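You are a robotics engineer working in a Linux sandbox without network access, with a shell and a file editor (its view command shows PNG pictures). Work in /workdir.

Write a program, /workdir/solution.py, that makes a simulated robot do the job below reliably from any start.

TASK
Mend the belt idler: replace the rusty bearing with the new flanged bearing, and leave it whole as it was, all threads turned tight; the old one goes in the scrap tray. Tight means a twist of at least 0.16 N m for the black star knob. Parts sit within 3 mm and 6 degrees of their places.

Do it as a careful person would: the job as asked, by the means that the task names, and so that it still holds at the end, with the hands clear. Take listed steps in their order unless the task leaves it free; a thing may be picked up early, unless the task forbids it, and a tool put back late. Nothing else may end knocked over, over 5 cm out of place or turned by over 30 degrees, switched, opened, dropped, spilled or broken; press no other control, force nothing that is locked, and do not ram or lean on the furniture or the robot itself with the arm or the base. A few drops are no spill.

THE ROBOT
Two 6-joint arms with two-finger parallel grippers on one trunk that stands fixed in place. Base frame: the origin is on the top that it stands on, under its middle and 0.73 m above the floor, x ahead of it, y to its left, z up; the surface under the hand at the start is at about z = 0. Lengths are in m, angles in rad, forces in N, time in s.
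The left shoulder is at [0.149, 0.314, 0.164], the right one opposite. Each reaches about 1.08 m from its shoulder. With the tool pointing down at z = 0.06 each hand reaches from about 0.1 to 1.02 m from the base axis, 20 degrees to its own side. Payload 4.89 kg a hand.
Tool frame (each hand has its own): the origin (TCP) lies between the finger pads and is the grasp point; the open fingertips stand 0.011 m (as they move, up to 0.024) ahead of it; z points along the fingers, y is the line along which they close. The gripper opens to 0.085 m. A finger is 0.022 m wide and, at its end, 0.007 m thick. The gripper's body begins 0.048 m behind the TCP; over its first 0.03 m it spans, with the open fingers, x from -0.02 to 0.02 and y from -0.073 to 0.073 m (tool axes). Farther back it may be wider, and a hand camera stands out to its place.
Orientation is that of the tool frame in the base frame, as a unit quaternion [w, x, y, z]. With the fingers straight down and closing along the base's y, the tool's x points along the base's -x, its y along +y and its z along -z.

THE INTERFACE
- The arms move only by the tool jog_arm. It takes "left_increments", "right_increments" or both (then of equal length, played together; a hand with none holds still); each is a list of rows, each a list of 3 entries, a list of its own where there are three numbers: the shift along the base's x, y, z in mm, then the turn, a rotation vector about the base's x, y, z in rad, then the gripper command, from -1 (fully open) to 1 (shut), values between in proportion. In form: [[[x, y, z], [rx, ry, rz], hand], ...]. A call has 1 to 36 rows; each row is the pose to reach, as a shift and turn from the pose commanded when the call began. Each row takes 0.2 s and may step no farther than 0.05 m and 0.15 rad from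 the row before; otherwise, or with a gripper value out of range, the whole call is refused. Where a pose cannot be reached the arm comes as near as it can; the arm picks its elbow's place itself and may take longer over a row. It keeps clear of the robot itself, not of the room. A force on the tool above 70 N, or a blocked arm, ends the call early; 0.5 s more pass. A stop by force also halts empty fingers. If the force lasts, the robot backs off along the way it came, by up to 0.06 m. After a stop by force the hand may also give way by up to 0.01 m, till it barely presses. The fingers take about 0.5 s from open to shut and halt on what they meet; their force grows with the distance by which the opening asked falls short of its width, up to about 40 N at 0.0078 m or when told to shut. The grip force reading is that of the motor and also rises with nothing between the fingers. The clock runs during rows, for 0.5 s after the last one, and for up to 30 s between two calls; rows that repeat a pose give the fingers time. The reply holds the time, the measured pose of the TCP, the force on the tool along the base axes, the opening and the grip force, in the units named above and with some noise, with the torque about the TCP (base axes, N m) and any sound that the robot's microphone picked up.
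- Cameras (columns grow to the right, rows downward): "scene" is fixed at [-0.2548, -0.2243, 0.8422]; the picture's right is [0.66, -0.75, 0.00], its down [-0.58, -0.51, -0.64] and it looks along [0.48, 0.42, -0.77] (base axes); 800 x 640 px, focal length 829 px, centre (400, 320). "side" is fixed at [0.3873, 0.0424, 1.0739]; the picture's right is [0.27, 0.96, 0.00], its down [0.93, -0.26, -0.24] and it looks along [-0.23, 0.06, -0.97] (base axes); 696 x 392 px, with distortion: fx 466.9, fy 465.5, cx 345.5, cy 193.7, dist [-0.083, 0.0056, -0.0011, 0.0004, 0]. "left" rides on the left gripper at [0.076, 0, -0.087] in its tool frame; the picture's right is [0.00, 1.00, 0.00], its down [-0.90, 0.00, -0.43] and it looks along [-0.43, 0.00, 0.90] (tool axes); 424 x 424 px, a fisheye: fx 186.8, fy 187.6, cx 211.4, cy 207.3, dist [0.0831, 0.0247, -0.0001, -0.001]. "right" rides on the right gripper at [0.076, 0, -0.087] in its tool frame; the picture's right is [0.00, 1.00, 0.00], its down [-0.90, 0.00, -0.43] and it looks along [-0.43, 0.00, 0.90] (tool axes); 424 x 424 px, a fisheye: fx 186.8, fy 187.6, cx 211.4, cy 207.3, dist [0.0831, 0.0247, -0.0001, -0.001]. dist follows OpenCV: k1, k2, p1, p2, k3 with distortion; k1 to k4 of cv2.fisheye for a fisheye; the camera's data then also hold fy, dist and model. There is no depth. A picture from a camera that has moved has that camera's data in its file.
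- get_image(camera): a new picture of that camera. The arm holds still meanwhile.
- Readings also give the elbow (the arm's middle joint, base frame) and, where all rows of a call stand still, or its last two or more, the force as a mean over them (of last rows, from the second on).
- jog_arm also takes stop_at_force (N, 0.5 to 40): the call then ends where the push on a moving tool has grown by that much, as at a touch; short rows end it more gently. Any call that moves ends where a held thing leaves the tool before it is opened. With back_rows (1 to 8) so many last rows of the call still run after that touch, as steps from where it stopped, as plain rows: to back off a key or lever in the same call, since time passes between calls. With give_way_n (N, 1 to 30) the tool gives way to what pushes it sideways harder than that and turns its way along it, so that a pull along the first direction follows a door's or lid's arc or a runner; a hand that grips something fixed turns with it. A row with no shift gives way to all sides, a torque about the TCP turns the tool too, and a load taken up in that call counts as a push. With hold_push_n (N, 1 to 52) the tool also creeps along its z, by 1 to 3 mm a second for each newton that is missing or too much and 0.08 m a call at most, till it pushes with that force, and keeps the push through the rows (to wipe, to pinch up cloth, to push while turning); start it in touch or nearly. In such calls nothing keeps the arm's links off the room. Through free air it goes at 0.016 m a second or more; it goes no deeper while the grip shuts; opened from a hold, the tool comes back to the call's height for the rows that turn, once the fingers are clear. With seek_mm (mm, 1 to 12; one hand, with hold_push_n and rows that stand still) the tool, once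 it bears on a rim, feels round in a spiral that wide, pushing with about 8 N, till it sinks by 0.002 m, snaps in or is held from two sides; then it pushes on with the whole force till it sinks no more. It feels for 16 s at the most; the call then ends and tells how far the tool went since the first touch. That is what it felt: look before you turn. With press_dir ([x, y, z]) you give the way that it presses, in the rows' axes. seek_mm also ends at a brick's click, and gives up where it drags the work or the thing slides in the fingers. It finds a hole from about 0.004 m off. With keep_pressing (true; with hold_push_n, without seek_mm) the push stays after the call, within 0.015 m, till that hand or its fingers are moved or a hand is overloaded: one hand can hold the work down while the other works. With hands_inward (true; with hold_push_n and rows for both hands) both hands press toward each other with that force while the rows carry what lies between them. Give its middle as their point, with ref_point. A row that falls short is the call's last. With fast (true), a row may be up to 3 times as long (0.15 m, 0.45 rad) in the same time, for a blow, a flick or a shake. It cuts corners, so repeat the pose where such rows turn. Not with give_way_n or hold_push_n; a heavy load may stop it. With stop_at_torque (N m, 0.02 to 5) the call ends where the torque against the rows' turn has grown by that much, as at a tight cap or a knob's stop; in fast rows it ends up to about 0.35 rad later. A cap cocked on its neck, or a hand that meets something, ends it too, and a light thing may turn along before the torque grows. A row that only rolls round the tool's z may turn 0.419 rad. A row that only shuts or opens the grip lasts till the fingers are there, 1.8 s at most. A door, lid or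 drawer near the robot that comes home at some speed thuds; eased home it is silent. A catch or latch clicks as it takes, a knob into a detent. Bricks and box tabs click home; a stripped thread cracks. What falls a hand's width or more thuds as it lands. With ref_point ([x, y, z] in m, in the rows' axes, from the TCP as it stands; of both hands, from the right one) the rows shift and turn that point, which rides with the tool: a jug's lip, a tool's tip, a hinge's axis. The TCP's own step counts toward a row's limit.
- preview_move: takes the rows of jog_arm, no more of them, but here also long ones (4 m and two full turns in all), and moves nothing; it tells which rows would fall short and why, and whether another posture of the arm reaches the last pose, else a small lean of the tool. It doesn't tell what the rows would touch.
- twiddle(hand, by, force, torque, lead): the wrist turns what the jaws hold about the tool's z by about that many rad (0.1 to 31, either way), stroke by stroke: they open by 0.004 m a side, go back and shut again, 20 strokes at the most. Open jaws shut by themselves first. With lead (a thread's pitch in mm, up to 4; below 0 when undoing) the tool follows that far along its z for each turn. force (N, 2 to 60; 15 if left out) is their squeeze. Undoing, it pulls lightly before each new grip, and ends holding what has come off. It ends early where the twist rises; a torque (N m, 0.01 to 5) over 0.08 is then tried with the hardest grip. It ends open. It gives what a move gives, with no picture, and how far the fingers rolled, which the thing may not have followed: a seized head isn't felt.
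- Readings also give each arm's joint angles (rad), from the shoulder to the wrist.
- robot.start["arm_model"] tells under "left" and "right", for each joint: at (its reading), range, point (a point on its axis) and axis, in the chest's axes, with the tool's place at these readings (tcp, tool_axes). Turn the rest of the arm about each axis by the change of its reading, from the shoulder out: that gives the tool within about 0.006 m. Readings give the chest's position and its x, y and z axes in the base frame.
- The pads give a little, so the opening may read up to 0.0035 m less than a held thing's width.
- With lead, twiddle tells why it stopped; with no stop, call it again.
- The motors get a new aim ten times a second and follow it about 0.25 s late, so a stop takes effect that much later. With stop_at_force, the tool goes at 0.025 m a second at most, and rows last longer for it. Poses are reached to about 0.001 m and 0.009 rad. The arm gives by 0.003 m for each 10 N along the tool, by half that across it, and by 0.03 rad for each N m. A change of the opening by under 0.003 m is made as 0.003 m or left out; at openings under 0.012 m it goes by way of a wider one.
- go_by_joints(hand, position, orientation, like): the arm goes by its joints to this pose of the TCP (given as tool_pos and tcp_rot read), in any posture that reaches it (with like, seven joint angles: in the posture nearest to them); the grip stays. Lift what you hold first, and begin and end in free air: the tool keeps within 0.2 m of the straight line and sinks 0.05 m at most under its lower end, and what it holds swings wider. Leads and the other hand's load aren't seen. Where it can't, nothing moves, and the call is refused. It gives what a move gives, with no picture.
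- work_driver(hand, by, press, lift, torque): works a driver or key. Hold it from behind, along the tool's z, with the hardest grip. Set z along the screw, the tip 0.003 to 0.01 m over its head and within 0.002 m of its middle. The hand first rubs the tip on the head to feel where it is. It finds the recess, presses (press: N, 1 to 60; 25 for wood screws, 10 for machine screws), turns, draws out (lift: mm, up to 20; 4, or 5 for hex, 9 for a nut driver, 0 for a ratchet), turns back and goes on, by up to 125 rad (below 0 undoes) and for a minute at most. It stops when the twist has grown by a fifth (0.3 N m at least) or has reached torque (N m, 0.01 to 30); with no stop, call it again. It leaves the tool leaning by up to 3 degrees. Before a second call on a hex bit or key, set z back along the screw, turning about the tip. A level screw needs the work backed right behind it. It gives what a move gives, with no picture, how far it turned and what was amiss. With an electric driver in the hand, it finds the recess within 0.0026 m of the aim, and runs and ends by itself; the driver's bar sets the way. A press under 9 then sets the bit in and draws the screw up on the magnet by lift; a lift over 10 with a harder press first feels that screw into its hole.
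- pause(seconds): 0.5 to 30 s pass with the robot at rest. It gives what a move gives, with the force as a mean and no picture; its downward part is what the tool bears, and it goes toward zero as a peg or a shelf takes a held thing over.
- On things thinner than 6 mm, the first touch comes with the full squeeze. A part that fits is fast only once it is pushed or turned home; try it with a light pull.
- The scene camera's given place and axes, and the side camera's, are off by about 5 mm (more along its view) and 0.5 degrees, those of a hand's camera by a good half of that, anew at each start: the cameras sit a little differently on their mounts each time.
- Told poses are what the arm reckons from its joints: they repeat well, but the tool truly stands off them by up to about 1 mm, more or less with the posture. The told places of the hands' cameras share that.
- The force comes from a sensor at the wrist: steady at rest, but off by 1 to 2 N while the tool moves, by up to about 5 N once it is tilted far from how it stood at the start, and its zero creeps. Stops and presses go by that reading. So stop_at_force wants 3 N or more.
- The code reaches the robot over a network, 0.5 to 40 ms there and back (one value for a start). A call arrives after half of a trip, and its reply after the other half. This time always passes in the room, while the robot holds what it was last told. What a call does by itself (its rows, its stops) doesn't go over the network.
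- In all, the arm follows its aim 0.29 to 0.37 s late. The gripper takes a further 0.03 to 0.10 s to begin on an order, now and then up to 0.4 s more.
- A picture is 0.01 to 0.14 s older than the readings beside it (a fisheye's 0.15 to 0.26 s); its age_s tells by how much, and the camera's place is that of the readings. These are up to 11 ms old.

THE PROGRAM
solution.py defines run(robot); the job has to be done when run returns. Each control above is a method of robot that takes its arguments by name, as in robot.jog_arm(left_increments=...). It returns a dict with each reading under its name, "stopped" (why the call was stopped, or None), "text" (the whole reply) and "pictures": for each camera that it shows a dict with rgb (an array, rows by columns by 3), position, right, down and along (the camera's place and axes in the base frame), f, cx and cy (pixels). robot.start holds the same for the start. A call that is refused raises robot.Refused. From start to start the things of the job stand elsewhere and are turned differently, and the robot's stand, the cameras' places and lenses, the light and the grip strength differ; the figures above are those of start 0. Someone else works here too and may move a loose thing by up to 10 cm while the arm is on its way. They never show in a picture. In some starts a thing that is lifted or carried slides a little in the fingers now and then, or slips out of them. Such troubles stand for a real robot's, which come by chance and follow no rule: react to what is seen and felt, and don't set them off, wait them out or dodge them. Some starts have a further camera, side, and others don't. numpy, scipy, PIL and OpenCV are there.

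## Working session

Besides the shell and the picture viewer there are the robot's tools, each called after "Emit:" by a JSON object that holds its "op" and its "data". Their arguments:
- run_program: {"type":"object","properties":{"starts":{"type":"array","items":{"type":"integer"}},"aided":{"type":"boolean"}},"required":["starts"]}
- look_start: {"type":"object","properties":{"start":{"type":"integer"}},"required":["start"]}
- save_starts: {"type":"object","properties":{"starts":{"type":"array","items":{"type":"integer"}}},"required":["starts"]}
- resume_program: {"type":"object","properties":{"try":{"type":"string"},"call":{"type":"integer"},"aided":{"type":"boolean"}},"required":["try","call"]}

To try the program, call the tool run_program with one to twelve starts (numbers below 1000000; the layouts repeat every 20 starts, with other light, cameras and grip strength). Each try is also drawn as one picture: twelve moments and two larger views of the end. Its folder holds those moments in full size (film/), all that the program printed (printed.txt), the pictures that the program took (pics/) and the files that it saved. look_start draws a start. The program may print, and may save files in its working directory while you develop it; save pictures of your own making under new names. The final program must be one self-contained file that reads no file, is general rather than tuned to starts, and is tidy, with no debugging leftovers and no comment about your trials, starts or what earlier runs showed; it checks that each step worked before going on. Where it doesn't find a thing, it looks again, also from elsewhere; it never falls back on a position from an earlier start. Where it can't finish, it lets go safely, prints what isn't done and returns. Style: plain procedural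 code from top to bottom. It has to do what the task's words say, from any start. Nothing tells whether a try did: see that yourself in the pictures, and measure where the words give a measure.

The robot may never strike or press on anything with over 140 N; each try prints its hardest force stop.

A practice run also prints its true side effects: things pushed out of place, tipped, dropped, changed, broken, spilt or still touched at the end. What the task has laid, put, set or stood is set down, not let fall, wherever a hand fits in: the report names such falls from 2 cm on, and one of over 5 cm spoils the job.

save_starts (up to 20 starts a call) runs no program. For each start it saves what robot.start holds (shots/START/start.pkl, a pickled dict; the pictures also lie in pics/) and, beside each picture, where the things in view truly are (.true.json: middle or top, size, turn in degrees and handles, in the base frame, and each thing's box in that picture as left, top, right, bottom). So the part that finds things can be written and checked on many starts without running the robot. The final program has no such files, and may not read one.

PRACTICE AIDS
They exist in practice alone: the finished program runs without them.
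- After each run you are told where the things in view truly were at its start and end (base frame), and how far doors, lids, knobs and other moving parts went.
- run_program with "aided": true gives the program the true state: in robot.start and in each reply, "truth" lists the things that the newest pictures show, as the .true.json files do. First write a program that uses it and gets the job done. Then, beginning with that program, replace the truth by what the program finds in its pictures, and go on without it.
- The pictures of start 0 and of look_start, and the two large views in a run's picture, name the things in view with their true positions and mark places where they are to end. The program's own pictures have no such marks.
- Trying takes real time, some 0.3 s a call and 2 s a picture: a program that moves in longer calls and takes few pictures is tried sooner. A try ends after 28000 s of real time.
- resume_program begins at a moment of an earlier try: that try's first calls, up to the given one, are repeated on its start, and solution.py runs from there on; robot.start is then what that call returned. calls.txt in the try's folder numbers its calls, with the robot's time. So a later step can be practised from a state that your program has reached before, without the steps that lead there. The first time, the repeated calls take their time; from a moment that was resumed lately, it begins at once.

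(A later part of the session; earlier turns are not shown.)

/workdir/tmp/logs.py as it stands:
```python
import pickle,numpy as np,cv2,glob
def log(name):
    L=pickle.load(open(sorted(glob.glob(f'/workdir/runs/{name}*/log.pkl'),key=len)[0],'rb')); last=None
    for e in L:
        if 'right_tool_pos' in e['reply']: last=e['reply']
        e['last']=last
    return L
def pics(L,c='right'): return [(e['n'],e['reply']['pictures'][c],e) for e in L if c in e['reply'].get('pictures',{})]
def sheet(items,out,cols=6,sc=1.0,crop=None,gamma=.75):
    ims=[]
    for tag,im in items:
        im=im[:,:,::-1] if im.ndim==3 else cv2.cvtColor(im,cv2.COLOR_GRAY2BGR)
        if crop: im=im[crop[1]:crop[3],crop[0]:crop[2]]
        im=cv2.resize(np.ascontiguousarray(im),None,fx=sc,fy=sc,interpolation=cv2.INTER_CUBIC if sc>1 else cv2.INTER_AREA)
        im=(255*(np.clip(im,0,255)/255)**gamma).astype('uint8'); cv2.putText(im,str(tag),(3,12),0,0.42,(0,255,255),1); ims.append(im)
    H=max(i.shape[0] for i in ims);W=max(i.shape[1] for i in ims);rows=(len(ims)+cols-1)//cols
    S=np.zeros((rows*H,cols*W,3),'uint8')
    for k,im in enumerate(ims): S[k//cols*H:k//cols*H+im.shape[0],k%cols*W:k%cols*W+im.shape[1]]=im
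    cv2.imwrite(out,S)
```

View /workdir/runs/010_start24/film.png

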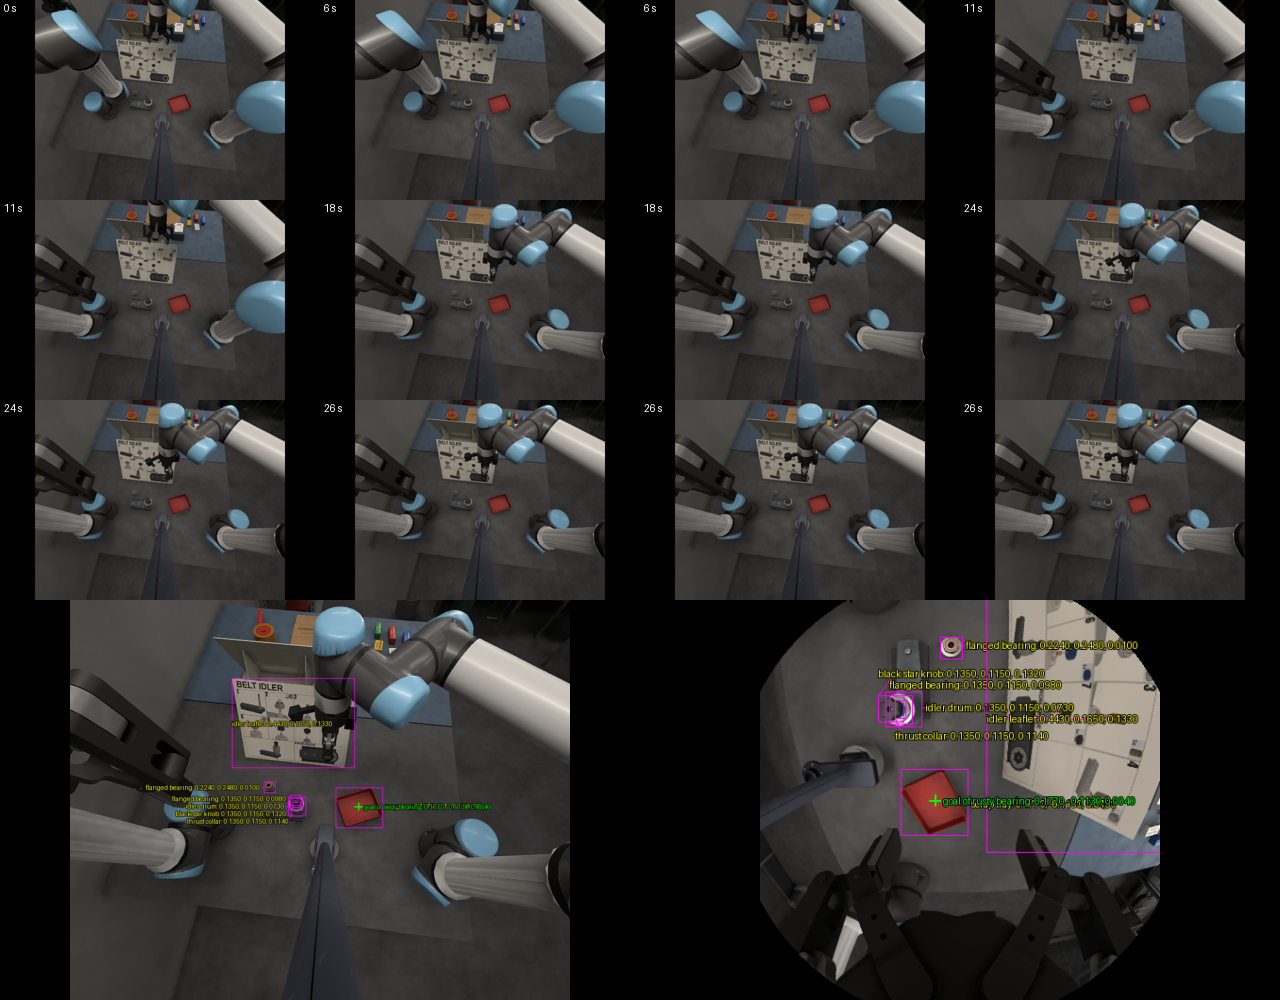

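Emit:
{"op": "run_program", "data": {"starts": [20,21,22,23,25,26,27,28,29], "aided": true}}

```text
start 20: the program ran to its end; ended at 25 s after 11 calls; force stops 0; side effects: none; picture: runs/011_start20/film.png
truly, at the start (base frame, m): flanged bearing middle [0.112, 0.167, 0.01], turned 8.0 degrees; idler drum middle [0.235, 0.115, 0.073], turned -90.0 degrees; flanged bearing middle [0.235, 0.115, 0.098], turned -90.0 degrees; thrust collar middle [0.235, 0.115, 0.114], turned -90.0 degrees; black star knob middle [0.235, 0.115, 0.132], turned -90.0 degrees; rusty bearing middle [0.235, 0.115, 0.048], turned -90.0 degrees; scrap tray top [0.159, -0.082, 0.004], turned 158.0 degrees; idler leaflet middle [0.541, 0.063, 0.133], turned -100.0 degrees; scrap tray middle [0.159, -0.082, 0.015], turned 158.0 degrees
truly, at the end (base frame, m): flanged bearing middle [0.112, 0.167, 0.01], turned 8.0 degrees; idler drum middle [0.235, 0.115, 0.073], turned -90.0 degrees; flanged bearing middle [0.235, 0.115, 0.098], turned -90.0 degrees; thrust collar middle [0.235, 0.115, 0.114], turned -90.0 degrees; black star knob middle [0.235, 0.115, 0.132], turned -90.0 degrees; rusty bearing middle [0.235, 0.115, 0.048], turned -90.0 degrees; scrap tray top [0.159, -0.082, 0.004], turned 158.0 degrees; scrap tray middle [0.159, -0.082, 0.015], turned 158.0 degrees; idler leaflet middle [0.541, 0.063, 0.133], turned -100.0 degrees
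[0.3153, 0.5356, 0.6797] [-0.925, -0.131, 0.0, 0.672, 0.541, 1.571, -0.925] [0.032, 0.3712, 0.5849] None False
[-0.0548, 0.1651, 0.6805] [1.496, -0.129, 0.0, 0.665, 0.536, 1.574, 1.496] [0.0491, 0.4739, 0.5862] None False
True
True
True

start 21: the program ran to its end; ended at 28 s after 11 calls; force stops 0; side effects: none; picture: runs/011_start21/film.png
truly, at the start (base frame, m): flanged bearing middle [0.188, -0.117, 0.01], turned 76.0 degrees; idler drum middle [0.185, 0.015, 0.073], turned -90.0 degrees; flanged bearing middle [0.185, 0.015, 0.098], turned -90.0 degrees; thrust collar middle [0.185, 0.015, 0.114], turned -90.0 degrees; black star knob middle [0.185, 0.015, 0.132], turned -90.0 degrees; scrap tray top [0.353, -0.188, 0.004], turned -122.0 degrees; idler leaflet middle [0.49, 0.145, 0.133], turned -89.0 degrees; scrap tray middle [0.353, -0.188, 0.015], turned -122.0 degrees
truly, at the end (base frame, m): flanged bearing middle [0.188, -0.117, 0.01], turned 76.0 degrees; idler drum middle [0.185, 0.015, 0.073], turned -90.0 degrees; flanged bearing middle [0.185, 0.015, 0.098], turned -90.0 degrees; thrust collar middle [0.185, 0.015, 0.114], turned -90.0 degrees; black star knob middle [0.185, 0.015, 0.132], turned -90.0 degrees; scrap tray top [0.353, -0.188, 0.004], turned -122.0 degrees; idler leaflet middle [0.49, 0.145, 0.133], turned -89.0 degrees; scrap tray middle [0.353, -0.188, 0.015], turned -122.0 degrees
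[0.2879, 0.2571, 0.6805] [0.122, -0.131, 0.0, 0.667, 0.539, 1.571, 0.124] [0.004, 0.4198, 0.5849] None False
[-0.0534, 0.1644, 0.6801] [1.492, -0.131, 0.0, 0.668, 0.539, 1.573, 1.492] [0.0488, 0.474, 0.585] None False
True
True
True

start 22: the program ran to its end; ended at 26 s after 11 calls; force stops 0; side effects: none; picture: runs/011_start22/film.png
truly, at the start (base frame, m): flanged bearing middle [0.317, 0.058, 0.01], turned 16.0 degrees; idler drum middle [0.235, 0.115, 0.073], turned -90.0 degrees; flanged bearing middle [0.235, 0.115, 0.098], turned -90.0 degrees; thrust collar middle [0.235, 0.115, 0.114], turned -90.0 degrees; black star knob middle [0.235, 0.115, 0.132], turned -90.0 degrees; rusty bearing middle [0.235, 0.115, 0.048], turned -90.0 degrees; scrap tray top [0.282, -0.143, 0.004], turned 11.0 degrees; idler leaflet middle [0.584, 0.078, 0.133], turned -88.0 degrees; scrap tray middle [0.282, -0.143, 0.015], turned 11.0 degrees
truly, at the end (base frame, m): flanged bearing middle [0.317, 0.058, 0.01], turned 16.0 degrees; idler drum middle [0.235, 0.115, 0.073], turned -90.0 degrees; flanged bearing middle [0.235, 0.115, 0.098], turned -90.0 degrees; thrust collar middle [0.235, 0.115, 0.114], turned -90.0 degrees; black star knob middle [0.235, 0.115, 0.132], turned -90.0 degrees; rusty bearing middle [0.235, 0.115, 0.048], turned -90.0 degrees; scrap tray top [0.282, -0.143, 0.004], turned 11.0 degrees; scrap tray middle [0.282, -0.143, 0.015], turned 11.0 degrees; idler leaflet middle [0.584, 0.078, 0.133], turned -88.0 degrees
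[0.3296, 0.3448, 0.6795] [-0.229, -0.133, 0.0, 0.672, 0.539, 1.571, -0.229] [0.0069, 0.4011, 0.5851] None False
[-0.0542, 0.1646, 0.6799] [1.494, -0.129, 0.0, 0.668, 0.538, 1.573, 1.496] [0.0491, 0.4739, 0.5851] None False
True
True
True

start 23: the program ran to its end; ended at 26 s after 11 calls; force stops 0; side effects: none; picture: runs/011_start23/film.png
truly, at the start (base frame, m): flanged bearing middle [0.322, -0.016, 0.01], turned 101.0 degrees; idler drum middle [0.285, 0.065, 0.073], turned -90.0 degrees; flanged bearing middle [0.285, 0.065, 0.098], turned -90.0 degrees; thrust collar middle [0.285, 0.065, 0.114], turned -90.0 degrees; black star knob middle [0.285, 0.065, 0.132], turned -90.0 degrees; scrap tray top [0.295, -0.244, 0.004], turned -109.0 degrees; idler leaflet middle [0.595, 0.012, 0.133], turned -100.0 degrees; scrap tray middle [0.295, -0.244, 0.015], turned -109.0 degrees
truly, at the end (base frame, m): flanged bearing middle [0.322, -0.016, 0.01], turned 101.0 degrees; idler drum middle [0.285, 0.065, 0.073], turned -90.0 degrees; flanged bearing middle [0.285, 0.065, 0.098], turned -90.0 degrees; thrust collar middle [0.285, 0.065, 0.114], turned -90.0 degrees; black star knob middle [0.285, 0.065, 0.132], turned -90.0 degrees; scrap tray top [0.295, -0.244, 0.004], turned -109.0 degrees; scrap tray middle [0.295, -0.244, 0.015], turned -109.0 degrees; idler leaflet middle [0.595, 0.012, 0.133], turned -100.0 degrees
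[0.3167, 0.3081, 0.6793] [-0.089, -0.133, 0.0, 0.674, 0.541, 1.569, -0.089] [0.005, 0.408, 0.585] None False
[-0.0542, 0.1643, 0.6803] [1.494, -0.127, 0.0, 0.665, 0.536, 1.573, 1.494] [0.0489, 0.4739, 0.5859] None False
True
True
True

start 25: the program ran to its end; ended at 26 s after 11 calls; force stops 0; side effects: none; picture: runs/011_start25/film.png
truly, at the start (base frame, m): flanged bearing middle [0.256, -0.023, 0.01], turned -19.0 degrees; idler drum middle [0.235, 0.115, 0.073], turned -90.0 degrees; flanged bearing middle [0.235, 0.115, 0.098], turned -90.0 degrees; thrust collar middle [0.235, 0.115, 0.114], turned -90.0 degrees; black star knob middle [0.235, 0.115, 0.132], turned -90.0 degrees; rusty bearing middle [0.235, 0.115, 0.048], turned -90.0 degrees; scrap tray top [0.237, -0.191, 0.004], turned 167.0 degrees; idler leaflet middle [0.474, 0.157, 0.133], turned -73.0 degrees; scrap tray middle [0.237, -0.191, 0.015], turned 167.0 degrees
truly, at the end (base frame, m): flanged bearing middle [0.256, -0.023, 0.01], turned -19.0 degrees; idler drum middle [0.235, 0.115, 0.073], turned -90.0 degrees; flanged bearing middle [0.235, 0.115, 0.098], turned -90.0 degrees; thrust collar middle [0.235, 0.115, 0.114], turned -90.0 degrees; black star knob middle [0.235, 0.115, 0.132], turned -90.0 degrees; rusty bearing middle [0.235, 0.115, 0.048], turned -90.0 degrees; scrap tray top [0.237, -0.191, 0.004], turned 167.0 degrees; idler leaflet middle [0.474, 0.157, 0.133], turned -73.0 degrees; scrap tray middle [0.237, -0.191, 0.015], turned 167.0 degrees
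[0.3376, 0.3853, 0.6794] [-0.375, -0.133, 0.0, 0.674, 0.543, 1.571, -0.375] [0.0099, 0.3932, 0.5849] None False
[-0.0536, 0.1643, 0.6801] [1.492, -0.129, 0.0, 0.667, 0.538, 1.573, 1.494] [0.0489, 0.4741, 0.5848] None False
True
True
True

start 26: the program ran to its end; ended at 26 s after 11 calls; force stops 0; side effects: none; picture: runs/011_start26/film.png
truly, at the start (base frame, m): flanged bearing middle [0.293, -0.066, 0.01], turned -62.0 degrees; idler drum middle [0.285, 0.065, 0.073], turned -90.0 degrees; flanged bearing middle [0.285, 0.065, 0.098], turned -90.0 degrees; thrust collar middle [0.285, 0.065, 0.114], turned -90.0 degrees; black star knob middle [0.285, 0.065, 0.132], turned -90.0 degrees; scrap tray top [0.157, -0.08, 0.004], turned 167.0 degrees; idler leaflet middle [0.582, 0.097, 0.133], turned -106.0 degrees
truly, at the end (base frame, m): flanged bearing middle [0.293, -0.066, 0.01], turned -62.0 degrees; idler drum middle [0.285, 0.065, 0.073], turned -90.0 degrees; flanged bearing middle [0.285, 0.065, 0.098], turned -90.0 degrees; thrust collar middle [0.285, 0.065, 0.114], turned -90.0 degrees; black star knob middle [0.285, 0.065, 0.132], turned -90.0 degrees; scrap tray top [0.157, -0.08, 0.004], turned 167.0 degrees; scrap tray middle [0.157, -0.08, 0.015], turned 167.0 degrees; idler leaflet middle [0.582, 0.097, 0.133], turned -106.0 degrees
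[0.3201, 0.3162, 0.6803] [-0.12, -0.129, 0.0, 0.667, 0.538, 1.571, -0.12] [0.006, 0.406, 0.5849] None False
[-0.0539, 0.1644, 0.6796] [1.491, -0.131, 0.0, 0.672, 0.539, 1.573, 1.491] [0.0491, 0.4749, 0.585] None False
True
True
True

start 27: the program ran to its end; ended at 26 s after 11 calls; force stops 0; side effects: none; picture: runs/011_start27/film.png
truly, at the start (base frame, m): flanged bearing middle [0.182, -0.067, 0.01], turned 128.0 degrees; idler drum middle [0.235, 0.115, 0.073], turned -90.0 degrees; flanged bearing middle [0.235, 0.115, 0.098], turned -90.0 degrees; thrust collar middle [0.235, 0.115, 0.114], turned -90.0 degrees; black star knob middle [0.235, 0.115, 0.132], turned -90.0 degrees; scrap tray top [0.279, -0.197, 0.004], turned -95.0 degrees; idler leaflet middle [0.494, 0.248, 0.133], turned -103.0 degrees; scrap tray middle [0.279, -0.197, 0.015], turned -95.0 degrees
truly, at the end (base frame, m): flanged bearing middle [0.182, -0.067, 0.01], turned 128.0 degrees; idler drum middle [0.235, 0.115, 0.073], turned -90.0 degrees; flanged bearing middle [0.235, 0.115, 0.098], turned -90.0 degrees; thrust collar middle [0.235, 0.115, 0.114], turned -90.0 degrees; black star knob middle [0.235, 0.115, 0.132], turned -90.0 degrees; scrap tray top [0.279, -0.197, 0.004], turned -95.0 degrees; scrap tray middle [0.279, -0.197, 0.015], turned -95.0 degrees; idler leaflet middle [0.494, 0.248, 0.133], turned -103.0 degrees
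[0.3312, 0.3514, 0.6797] [-0.253, -0.133, 0.0, 0.672, 0.539, 1.569, -0.253] [0.0069, 0.399, 0.5849] None False
[-0.0539, 0.1641, 0.6798] [1.492, -0.129, 0.0, 0.668, 0.539, 1.573, 1.492] [0.049, 0.474, 0.5851] None False
True
True
True

start 28: the program ran to its end; ended at 26 s after 11 calls; force stops 0; side effects: none; picture: runs/011_start28/film.png
truly, at the start (base frame, m): flanged bearing middle [0.329, 0.008, 0.01], turned -84.0 degrees; idler drum middle [0.235, 0.115, 0.073], turned -90.0 degrees; flanged bearing middle [0.235, 0.115, 0.098], turned -90.0 degrees; thrust collar middle [0.235, 0.115, 0.114], turned -90.0 degrees; black star knob middle [0.235, 0.115, 0.132], turned -90.0 degrees; scrap tray top [0.388, -0.209, 0.004], turned -114.0 degrees; idler leaflet middle [0.572, 0.251, 0.133], turned -82.0 degrees; scrap tray middle [0.388, -0.209, 0.015], turned -114.0 degrees
truly, at the end (base frame, m): flanged bearing middle [0.329, 0.008, 0.01], turned -84.0 degrees; idler drum middle [0.235, 0.115, 0.073], turned -90.0 degrees; flanged bearing middle [0.235, 0.115, 0.098], turned -90.0 degrees; thrust collar middle [0.235, 0.115, 0.114], turned -90.0 degrees; black star knob middle [0.235, 0.115, 0.132], turned -90.0 degrees; scrap tray top [0.388, -0.209, 0.004], turned -114.0 degrees; scrap tray middle [0.388, -0.209, 0.015], turned -114.0 degrees
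[0.3233, 0.3253, 0.6801] [-0.155, -0.133, 0.0, 0.67, 0.539, 1.569, -0.155] [0.0058, 0.4039, 0.5848] None False
[-0.0535, 0.1653, 0.6799] [1.491, -0.133, 0.0, 0.67, 0.539, 1.573, 1.491] [0.049, 0.475, 0.585] None False
True
True
True

start 29: the program ran to its end; ended at 26 s after 11 calls; force stops 0; side effects: none; picture: runs/011_start29/film.png
truly, at the start (base frame, m): flanged bearing middle [0.132, 0.165, 0.01], turned -144.0 degrees; idler drum middle [0.235, 0.115, 0.073], turned -90.0 degrees; flanged bearing middle [0.235, 0.115, 0.098], turned -90.0 degrees; thrust collar middle [0.235, 0.115, 0.114], turned -90.0 degrees; black star knob middle [0.235, 0.115, 0.132], turned -90.0 degrees; rusty bearing middle [0.235, 0.115, 0.048], turned -90.0 degrees; scrap tray top [0.32, -0.246, 0.004], turned -109.0 degrees; idler leaflet middle [0.515, 0.175, 0.133], turned -99.0 degrees; carton leaflet middle [0.836, 0.285, 0.133], turned 90.0 degrees
truly, at the end (base frame, m): flanged bearing middle [0.132, 0.165, 0.01], turned -144.0 degrees; idler drum middle [0.235, 0.115, 0.073], turned -90.0 degrees; flanged bearing middle [0.235, 0.115, 0.098], turned -90.0 degrees; thrust collar middle [0.235, 0.115, 0.114], turned -90.0 degrees; black star knob middle [0.235, 0.115, 0.132], turned -90.0 degrees; rusty bearing middle [0.235, 0.115, 0.048], turned -90.0 degrees; scrap tray top [0.32, -0.246, 0.004], turned -109.0 degrees; idler leaflet middle [0.515, 0.175, 0.133], turned -99.0 degrees; scrap tray middle [0.32, -0.246, 0.015], turned -109.0 degrees
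[0.3394, 0.4199, 0.6799] [-0.503, -0.133, 0.0, 0.67, 0.538, 1.569, -0.503] [0.0139, 0.387, 0.5847] None False
[-0.0536, 0.1642, 0.6799] [1.491, -0.129, 0.0, 0.668, 0.538, 1.573, 1.491] [0.049, 0.474, 0.5849] None False
True
True
True
```

Emit:
{"op": "run_program", "data": {"starts": [30,31,32,33,34,35,37,38,39], "aided": true}}

```text
start 30: the program ran to its end; ended at 26 s after 11 calls; force stops 0; side effects: none; picture: runs/012_start30/film.png
truly, at the start (base frame, m): flanged bearing middle [0.317, 0.138, 0.01], turned 127.0 degrees; idler drum middle [0.185, 0.065, 0.073], turned -90.0 degrees; flanged bearing middle [0.185, 0.065, 0.098], turned -90.0 degrees; thrust collar middle [0.185, 0.065, 0.114], turned -90.0 degrees; black star knob middle [0.185, 0.065, 0.132], turned -90.0 degrees; rusty bearing middle [0.185, 0.065, 0.048], turned -90.0 degrees; scrap tray top [0.219, -0.121, 0.004], turned -56.0 degrees; idler leaflet middle [0.487, 0.018, 0.133], turned -92.0 degrees; scrap tray middle [0.219, -0.121, 0.015], turned -56.0 degrees
truly, at the end (base frame, m): flanged bearing middle [0.317, 0.138, 0.01], turned 127.0 degrees; idler drum middle [0.185, 0.065, 0.073], turned -90.0 degrees; flanged bearing middle [0.185, 0.065, 0.098], turned -90.0 degrees; thrust collar middle [0.185, 0.065, 0.114], turned -90.0 degrees; black star knob middle [0.185, 0.065, 0.132], turned -90.0 degrees; rusty bearing middle [0.185, 0.065, 0.048], turned -90.0 degrees; scrap tray top [0.219, -0.121, 0.004], turned -56.0 degrees; idler leaflet middle [0.487, 0.018, 0.133], turned -92.0 degrees; scrap tray middle [0.219, -0.121, 0.015], turned -56.0 degrees
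[0.3401, 0.4193, 0.68] [-0.497, -0.131, 0.0, 0.67, 0.541, 1.571, -0.496] [0.0141, 0.3868, 0.585] None False
[-0.0543, 0.1648, 0.6795] [1.494, -0.133, 0.0, 0.672, 0.541, 1.573, 1.496] [0.0491, 0.4749, 0.5851] None False
True
True
True

start 31: the program ran to its end; ended at 27 s after 11 calls; force stops 0; side effects: none; picture: runs/012_start31/film.png
truly, at the start (base frame, m): flanged bearing middle [0.369, 0.04, 0.01], turned -19.0 degrees; idler drum middle [0.285, 0.065, 0.073], turned -90.0 degrees; flanged bearing middle [0.285, 0.065, 0.098], turned -90.0 degrees; thrust collar middle [0.285, 0.065, 0.114], turned -90.0 degrees; black star knob middle [0.285, 0.065, 0.132], turned -90.0 degrees; scrap tray top [0.17, -0.104, 0.004], turned -77.0 degrees; idler leaflet middle [0.594, 0.04, 0.133], turned -93.0 degrees
truly, at the end (base frame, m): flanged bearing middle [0.369, 0.04, 0.01], turned -19.0 degrees; idler drum middle [0.285, 0.065, 0.073], turned -90.0 degrees; flanged bearing middle [0.285, 0.065, 0.098], turned -90.0 degrees; thrust collar middle [0.285, 0.065, 0.114], turned -90.0 degrees; black star knob middle [0.285, 0.065, 0.132], turned -90.0 degrees; scrap tray top [0.17, -0.104, 0.004], turned -77.0 degrees; scrap tray middle [0.17, -0.104, 0.015], turned -77.0 degrees; idler leaflet middle [0.594, 0.04, 0.133], turned -93.0 degrees
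[0.3357, 0.3715, 0.6792] [-0.326, -0.133, 0.0, 0.674, 0.543, 1.571, -0.326] [0.0089, 0.395, 0.585] None False
[-0.0538, 0.1644, 0.6802] [1.492, -0.129, 0.0, 0.665, 0.538, 1.573, 1.492] [0.0491, 0.4739, 0.5849] None False
True
True
True

start 32: the program ran to its end; ended at 26 s after 11 calls; force stops 0; side effects: none; picture: runs/012_start32/film.png
truly, at the start (base frame, m): flanged bearing middle [0.283, 0.008, 0.01], turned 45.0 degrees; idler drum middle [0.235, 0.115, 0.073], turned -90.0 degrees; flanged bearing middle [0.235, 0.115, 0.098], turned -90.0 degrees; thrust collar middle [0.235, 0.115, 0.114], turned -90.0 degrees; black star knob middle [0.235, 0.115, 0.132], turned -90.0 degrees; scrap tray top [0.174, -0.164, 0.004], turned -62.0 degrees; idler leaflet middle [0.504, 0.074, 0.133], turned -96.0 degrees
truly, at the end (base frame, m): flanged bearing middle [0.283, 0.008, 0.01], turned 45.0 degrees; idler drum middle [0.235, 0.115, 0.073], turned -90.0 degrees; flanged bearing middle [0.235, 0.115, 0.098], turned -90.0 degrees; thrust collar middle [0.235, 0.115, 0.114], turned -90.0 degrees; black star knob middle [0.235, 0.115, 0.132], turned -90.0 degrees; scrap tray top [0.174, -0.164, 0.004], turned -62.0 degrees; idler leaflet middle [0.504, 0.074, 0.133], turned -96.0 degrees; scrap tray middle [0.174, -0.164, 0.015], turned -62.0 degrees
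[0.3339, 0.3614, 0.6793] [-0.288, -0.133, 0.0, 0.674, 0.541, 1.571, -0.288] [0.0082, 0.3969, 0.5849] None False
[-0.0542, 0.1639, 0.6804] [1.496, -0.126, 0.0, 0.663, 0.536, 1.574, 1.496] [0.0489, 0.473, 0.5859] None False
True
True
True

start 33: the program ran to its end; ended at 27 s after 11 calls; force stops 0; side effects: none; picture: runs/012_start33/film.png
truly, at the start (base frame, m): flanged bearing middle [0.284, -0.006, 0.01], turned -147.0 degrees; idler drum middle [0.235, 0.115, 0.073], turned -90.0 degrees; flanged bearing middle [0.235, 0.115, 0.098], turned -90.0 degrees; thrust collar middle [0.235, 0.115, 0.114], turned -90.0 degrees; black star knob middle [0.235, 0.115, 0.132], turned -90.0 degrees; rusty bearing middle [0.235, 0.115, 0.048], turned -90.0 degrees; scrap tray top [0.281, -0.206, 0.004], turned -106.0 degrees; idler leaflet middle [0.54, 0.129, 0.133], turned -94.0 degrees; carton leaflet middle [0.836, 0.285, 0.133], turned 90.0 degrees; scrap tray middle [0.281, -0.206, 0.015], turned -106.0 degrees
truly, at the end (base frame, m): flanged bearing middle [0.284, -0.006, 0.01], turned -147.0 degrees; idler drum middle [0.235, 0.115, 0.073], turned -90.0 degrees; flanged bearing middle [0.235, 0.115, 0.098], turned -90.0 degrees; thrust collar middle [0.235, 0.115, 0.114], turned -90.0 degrees; black star knob middle [0.235, 0.115, 0.132], turned -90.0 degrees; scrap tray top [0.281, -0.206, 0.004], turned -106.0 degrees; scrap tray middle [0.281, -0.206, 0.015], turned -106.0 degrees; idler leaflet middle [0.54, 0.129, 0.133], turned -94.0 degrees
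[0.3393, 0.4032, 0.6799] [-0.442, -0.131, 0.0, 0.668, 0.538, 1.567, -0.445] [0.013, 0.39, 0.585] None False
[-0.0539, 0.1645, 0.6797] [1.491, -0.129, 0.0, 0.667, 0.536, 1.571, 1.487] [0.049, 0.4739, 0.5848] None False
True
True
True

start 34: the program ran to its end; ended at 27 s after 11 calls; force stops 0; side effects: none; picture: runs/012_start34/film.png
truly, at the start (base frame, m): flanged bearing middle [0.254, -0.034, 0.01], turned 91.0 degrees; idler drum middle [0.235, 0.115, 0.073], turned -90.0 degrees; flanged bearing middle [0.235, 0.115, 0.098], turned -90.0 degrees; thrust collar middle [0.235, 0.115, 0.114], turned -90.0 degrees; black star knob middle [0.235, 0.115, 0.132], turned -90.0 degrees; rusty bearing middle [0.235, 0.115, 0.048], turned -90.0 degrees; scrap tray top [0.194, -0.241, 0.004], turned -61.0 degrees; idler leaflet middle [0.573, 0.246, 0.133], turned -82.0 degrees; carton leaflet middle [0.836, 0.285, 0.133], turned 90.0 degrees
truly, at the end (base frame, m): flanged bearing middle [0.254, -0.034, 0.01], turned 91.0 degrees; idler drum middle [0.235, 0.115, 0.073], turned -90.0 degrees; flanged bearing middle [0.235, 0.115, 0.098], turned -90.0 degrees; thrust collar middle [0.235, 0.115, 0.114], turned -90.0 degrees; black star knob middle [0.235, 0.115, 0.132], turned -90.0 degrees; rusty bearing middle [0.235, 0.115, 0.048], turned -90.0 degrees; scrap tray top [0.194, -0.241, 0.004], turned -61.0 degrees; scrap tray middle [0.194, -0.241, 0.015], turned -61.0 degrees
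[0.3331, 0.3591, 0.6796] [-0.281, -0.133, 0.0, 0.674, 0.541, 1.571, -0.279] [0.0081, 0.3982, 0.5851] None False
[-0.0538, 0.1644, 0.6803] [1.492, -0.129, 0.0, 0.667, 0.538, 1.573, 1.492] [0.049, 0.4741, 0.585] None False
True
True
True

start 35: the program ran to its end; ended at 26 s after 11 calls; force stops 0; side effects: none; picture: runs/012_start35/film.png
truly, at the start (base frame, m): flanged bearing middle [0.342, 0.111, 0.01], turned -141.0 degrees; idler drum middle [0.235, 0.115, 0.073], turned -90.0 degrees; flanged bearing middle [0.235, 0.115, 0.098], turned -90.0 degrees; thrust collar middle [0.235, 0.115, 0.114], turned -90.0 degrees; black star knob middle [0.235, 0.115, 0.132], turned -90.0 degrees; scrap tray top [0.166, -0.193, 0.004], turned -114.0 degrees; idler leaflet middle [0.543, 0.086, 0.133], turned -106.0 degrees
truly, at the end (base frame, m): flanged bearing middle [0.342, 0.111, 0.01], turned -141.0 degrees; idler drum middle [0.235, 0.115, 0.073], turned -90.0 degrees; flanged bearing middle [0.235, 0.115, 0.098], turned -90.0 degrees; thrust collar middle [0.235, 0.115, 0.114], turned -90.0 degrees; black star knob middle [0.235, 0.115, 0.132], turned -90.0 degrees; scrap tray top [0.166, -0.193, 0.004], turned -114.0 degrees; idler leaflet middle [0.543, 0.086, 0.133], turned -106.0 degrees; scrap tray middle [0.166, -0.193, 0.015], turned -114.0 degrees
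[0.3396, 0.4052, 0.6791] [-0.447, -0.131, 0.0, 0.672, 0.539, 1.571, -0.447] [0.0128, 0.39, 0.5849] None False
[-0.0538, 0.1651, 0.6806] [1.492, -0.127, 0.0, 0.663, 0.534, 1.573, 1.492] [0.049, 0.474, 0.5862] None False
True
True
True

start 37: the program ran to its end; ended at 25 s after 11 calls; force stops 0; side effects: none; picture: runs/012_start37/film.png
truly, at the start (base frame, m): flanged bearing middle [0.169, -0.093, 0.01], turned 56.0 degrees; idler drum middle [0.235, 0.115, 0.073], turned -90.0 degrees; flanged bearing middle [0.235, 0.115, 0.098], turned -90.0 degrees; thrust collar middle [0.235, 0.115, 0.114], turned -90.0 degrees; black star knob middle [0.235, 0.115, 0.132], turned -90.0 degrees; rusty bearing middle [0.235, 0.115, 0.048], turned -90.0 degrees; scrap tray top [0.325, -0.227, 0.004], turned -114.0 degrees; idler leaflet middle [0.561, 0.219, 0.133], turned -95.0 degrees; carton leaflet middle [0.836, 0.285, 0.133], turned 90.0 degrees; scrap tray middle [0.325, -0.227, 0.015], turned -114.0 degrees
truly, at the end (base frame, m): flanged bearing middle [0.169, -0.093, 0.01], turned 56.0 degrees; idler drum middle [0.235, 0.115, 0.073], turned -90.0 degrees; flanged bearing middle [0.235, 0.115, 0.098], turned -90.0 degrees; thrust collar middle [0.235, 0.115, 0.114], turned -90.0 degrees; black star knob middle [0.235, 0.115, 0.132], turned -90.0 degrees; rusty bearing middle [0.235, 0.115, 0.048], turned -90.0 degrees; scrap tray top [0.325, -0.227, 0.004], turned -114.0 degrees; scrap tray middle [0.325, -0.227, 0.015], turned -114.0 degrees; idler leaflet middle [0.561, 0.219, 0.133], turned -95.0 degrees
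[0.3348, 0.3678, 0.6796] [-0.312, -0.134, 0.0, 0.674, 0.541, 1.569, -0.312] [0.0081, 0.396, 0.585] None False
[-0.0539, 0.1643, 0.6806] [1.492, -0.129, 0.0, 0.665, 0.538, 1.573, 1.494] [0.0491, 0.4741, 0.586] None False
True
True
True

start 38: the program ran to its end; ended at 25 s after 11 calls; force stops 0; side effects: none; picture: runs/012_start38/film.png
truly, at the start (base frame, m): flanged bearing middle [0.12, 0.148, 0.01], turned 115.0 degrees; idler drum middle [0.235, 0.115, 0.073], turned -90.0 degrees; flanged bearing middle [0.235, 0.115, 0.098], turned -90.0 degrees; thrust collar middle [0.235, 0.115, 0.114], turned -90.0 degrees; black star knob middle [0.235, 0.115, 0.132], turned -90.0 degrees; rusty bearing middle [0.235, 0.115, 0.048], turned -90.0 degrees; scrap tray top [0.148, -0.046, 0.004], turned 7.0 degrees; idler leaflet middle [0.511, 0.035, 0.133], turned -103.0 degrees; scrap tray middle [0.148, -0.046, 0.015], turned 7.0 degrees
truly, at the end (base frame, m): flanged bearing middle [0.12, 0.148, 0.01], turned 115.0 degrees; idler drum middle [0.235, 0.115, 0.073], turned -90.0 degrees; flanged bearing middle [0.235, 0.115, 0.098], turned -90.0 degrees; thrust collar middle [0.235, 0.115, 0.114], turned -90.0 degrees; black star knob middle [0.235, 0.115, 0.132], turned -90.0 degrees; rusty bearing middle [0.235, 0.115, 0.048], turned -90.0 degrees; scrap tray top [0.148, -0.046, 0.004], turned 7.0 degrees; scrap tray middle [0.148, -0.046, 0.015], turned 7.0 degrees; idler leaflet middle [0.511, 0.035, 0.133], turned -103.0 degrees
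[0.3195, 0.524, 0.6798] [-0.881, -0.134, 0.0, 0.674, 0.545, 1.571, -0.885] [0.0289, 0.3718, 0.5849] None False
[-0.0536, 0.1646, 0.68] [1.494, -0.131, 0.0, 0.668, 0.541, 1.576, 1.491] [0.049, 0.4751, 0.585] None False
True
True
True

start 39: the program ran to its end; ended at 26 s after 11 calls; force stops 0; side effects: none; picture: runs/012_start39/film.png
truly, at the start (base frame, m): flanged bearing middle [0.239, 0.035, 0.01], turned 138.0 degrees; idler drum middle [0.135, 0.065, 0.073], turned -90.0 degrees; flanged bearing middle [0.135, 0.065, 0.098], turned -90.0 degrees; thrust collar middle [0.135, 0.065, 0.114], turned -90.0 degrees; black star knob middle [0.135, 0.065, 0.132], turned -90.0 degrees; rusty bearing middle [0.135, 0.065, 0.048], turned -90.0 degrees; scrap tray top [0.218, -0.167, 0.004], turned -81.0 degrees; idler leaflet middle [0.455, 0.159, 0.133], turned -85.0 degrees; carton leaflet middle [0.736, 0.235, 0.133], turned 90.0 degrees; shipping label middle [0.915, -0.105, 0.075], turned 90.0 degrees; label feeder middle [0.889, -0.105, 0.038], turned 90.0 degrees
truly, at the end (base frame, m): flanged bearing middle [0.239, 0.035, 0.01], turned 138.0 degrees; idler drum middle [0.135, 0.065, 0.073], turned -90.0 degrees; flanged bearing middle [0.135, 0.065, 0.098], turned -90.0 degrees; thrust collar middle [0.135, 0.065, 0.114], turned -90.0 degrees; black star knob middle [0.135, 0.065, 0.132], turned -90.0 degrees; rusty bearing middle [0.135, 0.065, 0.048], turned -90.0 degrees; scrap tray top [0.218, -0.167, 0.004], turned -81.0 degrees; idler leaflet middle [0.455, 0.159, 0.133], turned -85.0 degrees; scrap tray middle [0.218, -0.167, 0.015], turned -81.0 degrees
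[0.3349, 0.3662, 0.6804] [-0.307, -0.129, 0.0, 0.667, 0.538, 1.571, -0.307] [0.0099, 0.3969, 0.585] None False
[-0.054, 0.1645, 0.6796] [1.492, -0.131, 0.0, 0.67, 0.539, 1.573, 1.492] [0.0489, 0.4749, 0.585] None False
True
True
True
```

```bash
cd /workdir; cat > tmp/s3.py <<'E'
import sys;sys.path.insert(0,'/workdir/tmp')
from logs import *
it=[]
for s in range(20,40):
    P=pics(log(f'01?_start{s}'))
    it.append((f'{s}',P[2][1]['rgb']))
sheet(it,'tmp/a.png',cols=5,sc=.72,gamma=1)
E
python tmp/s3.py
```

```text
(no output)
```

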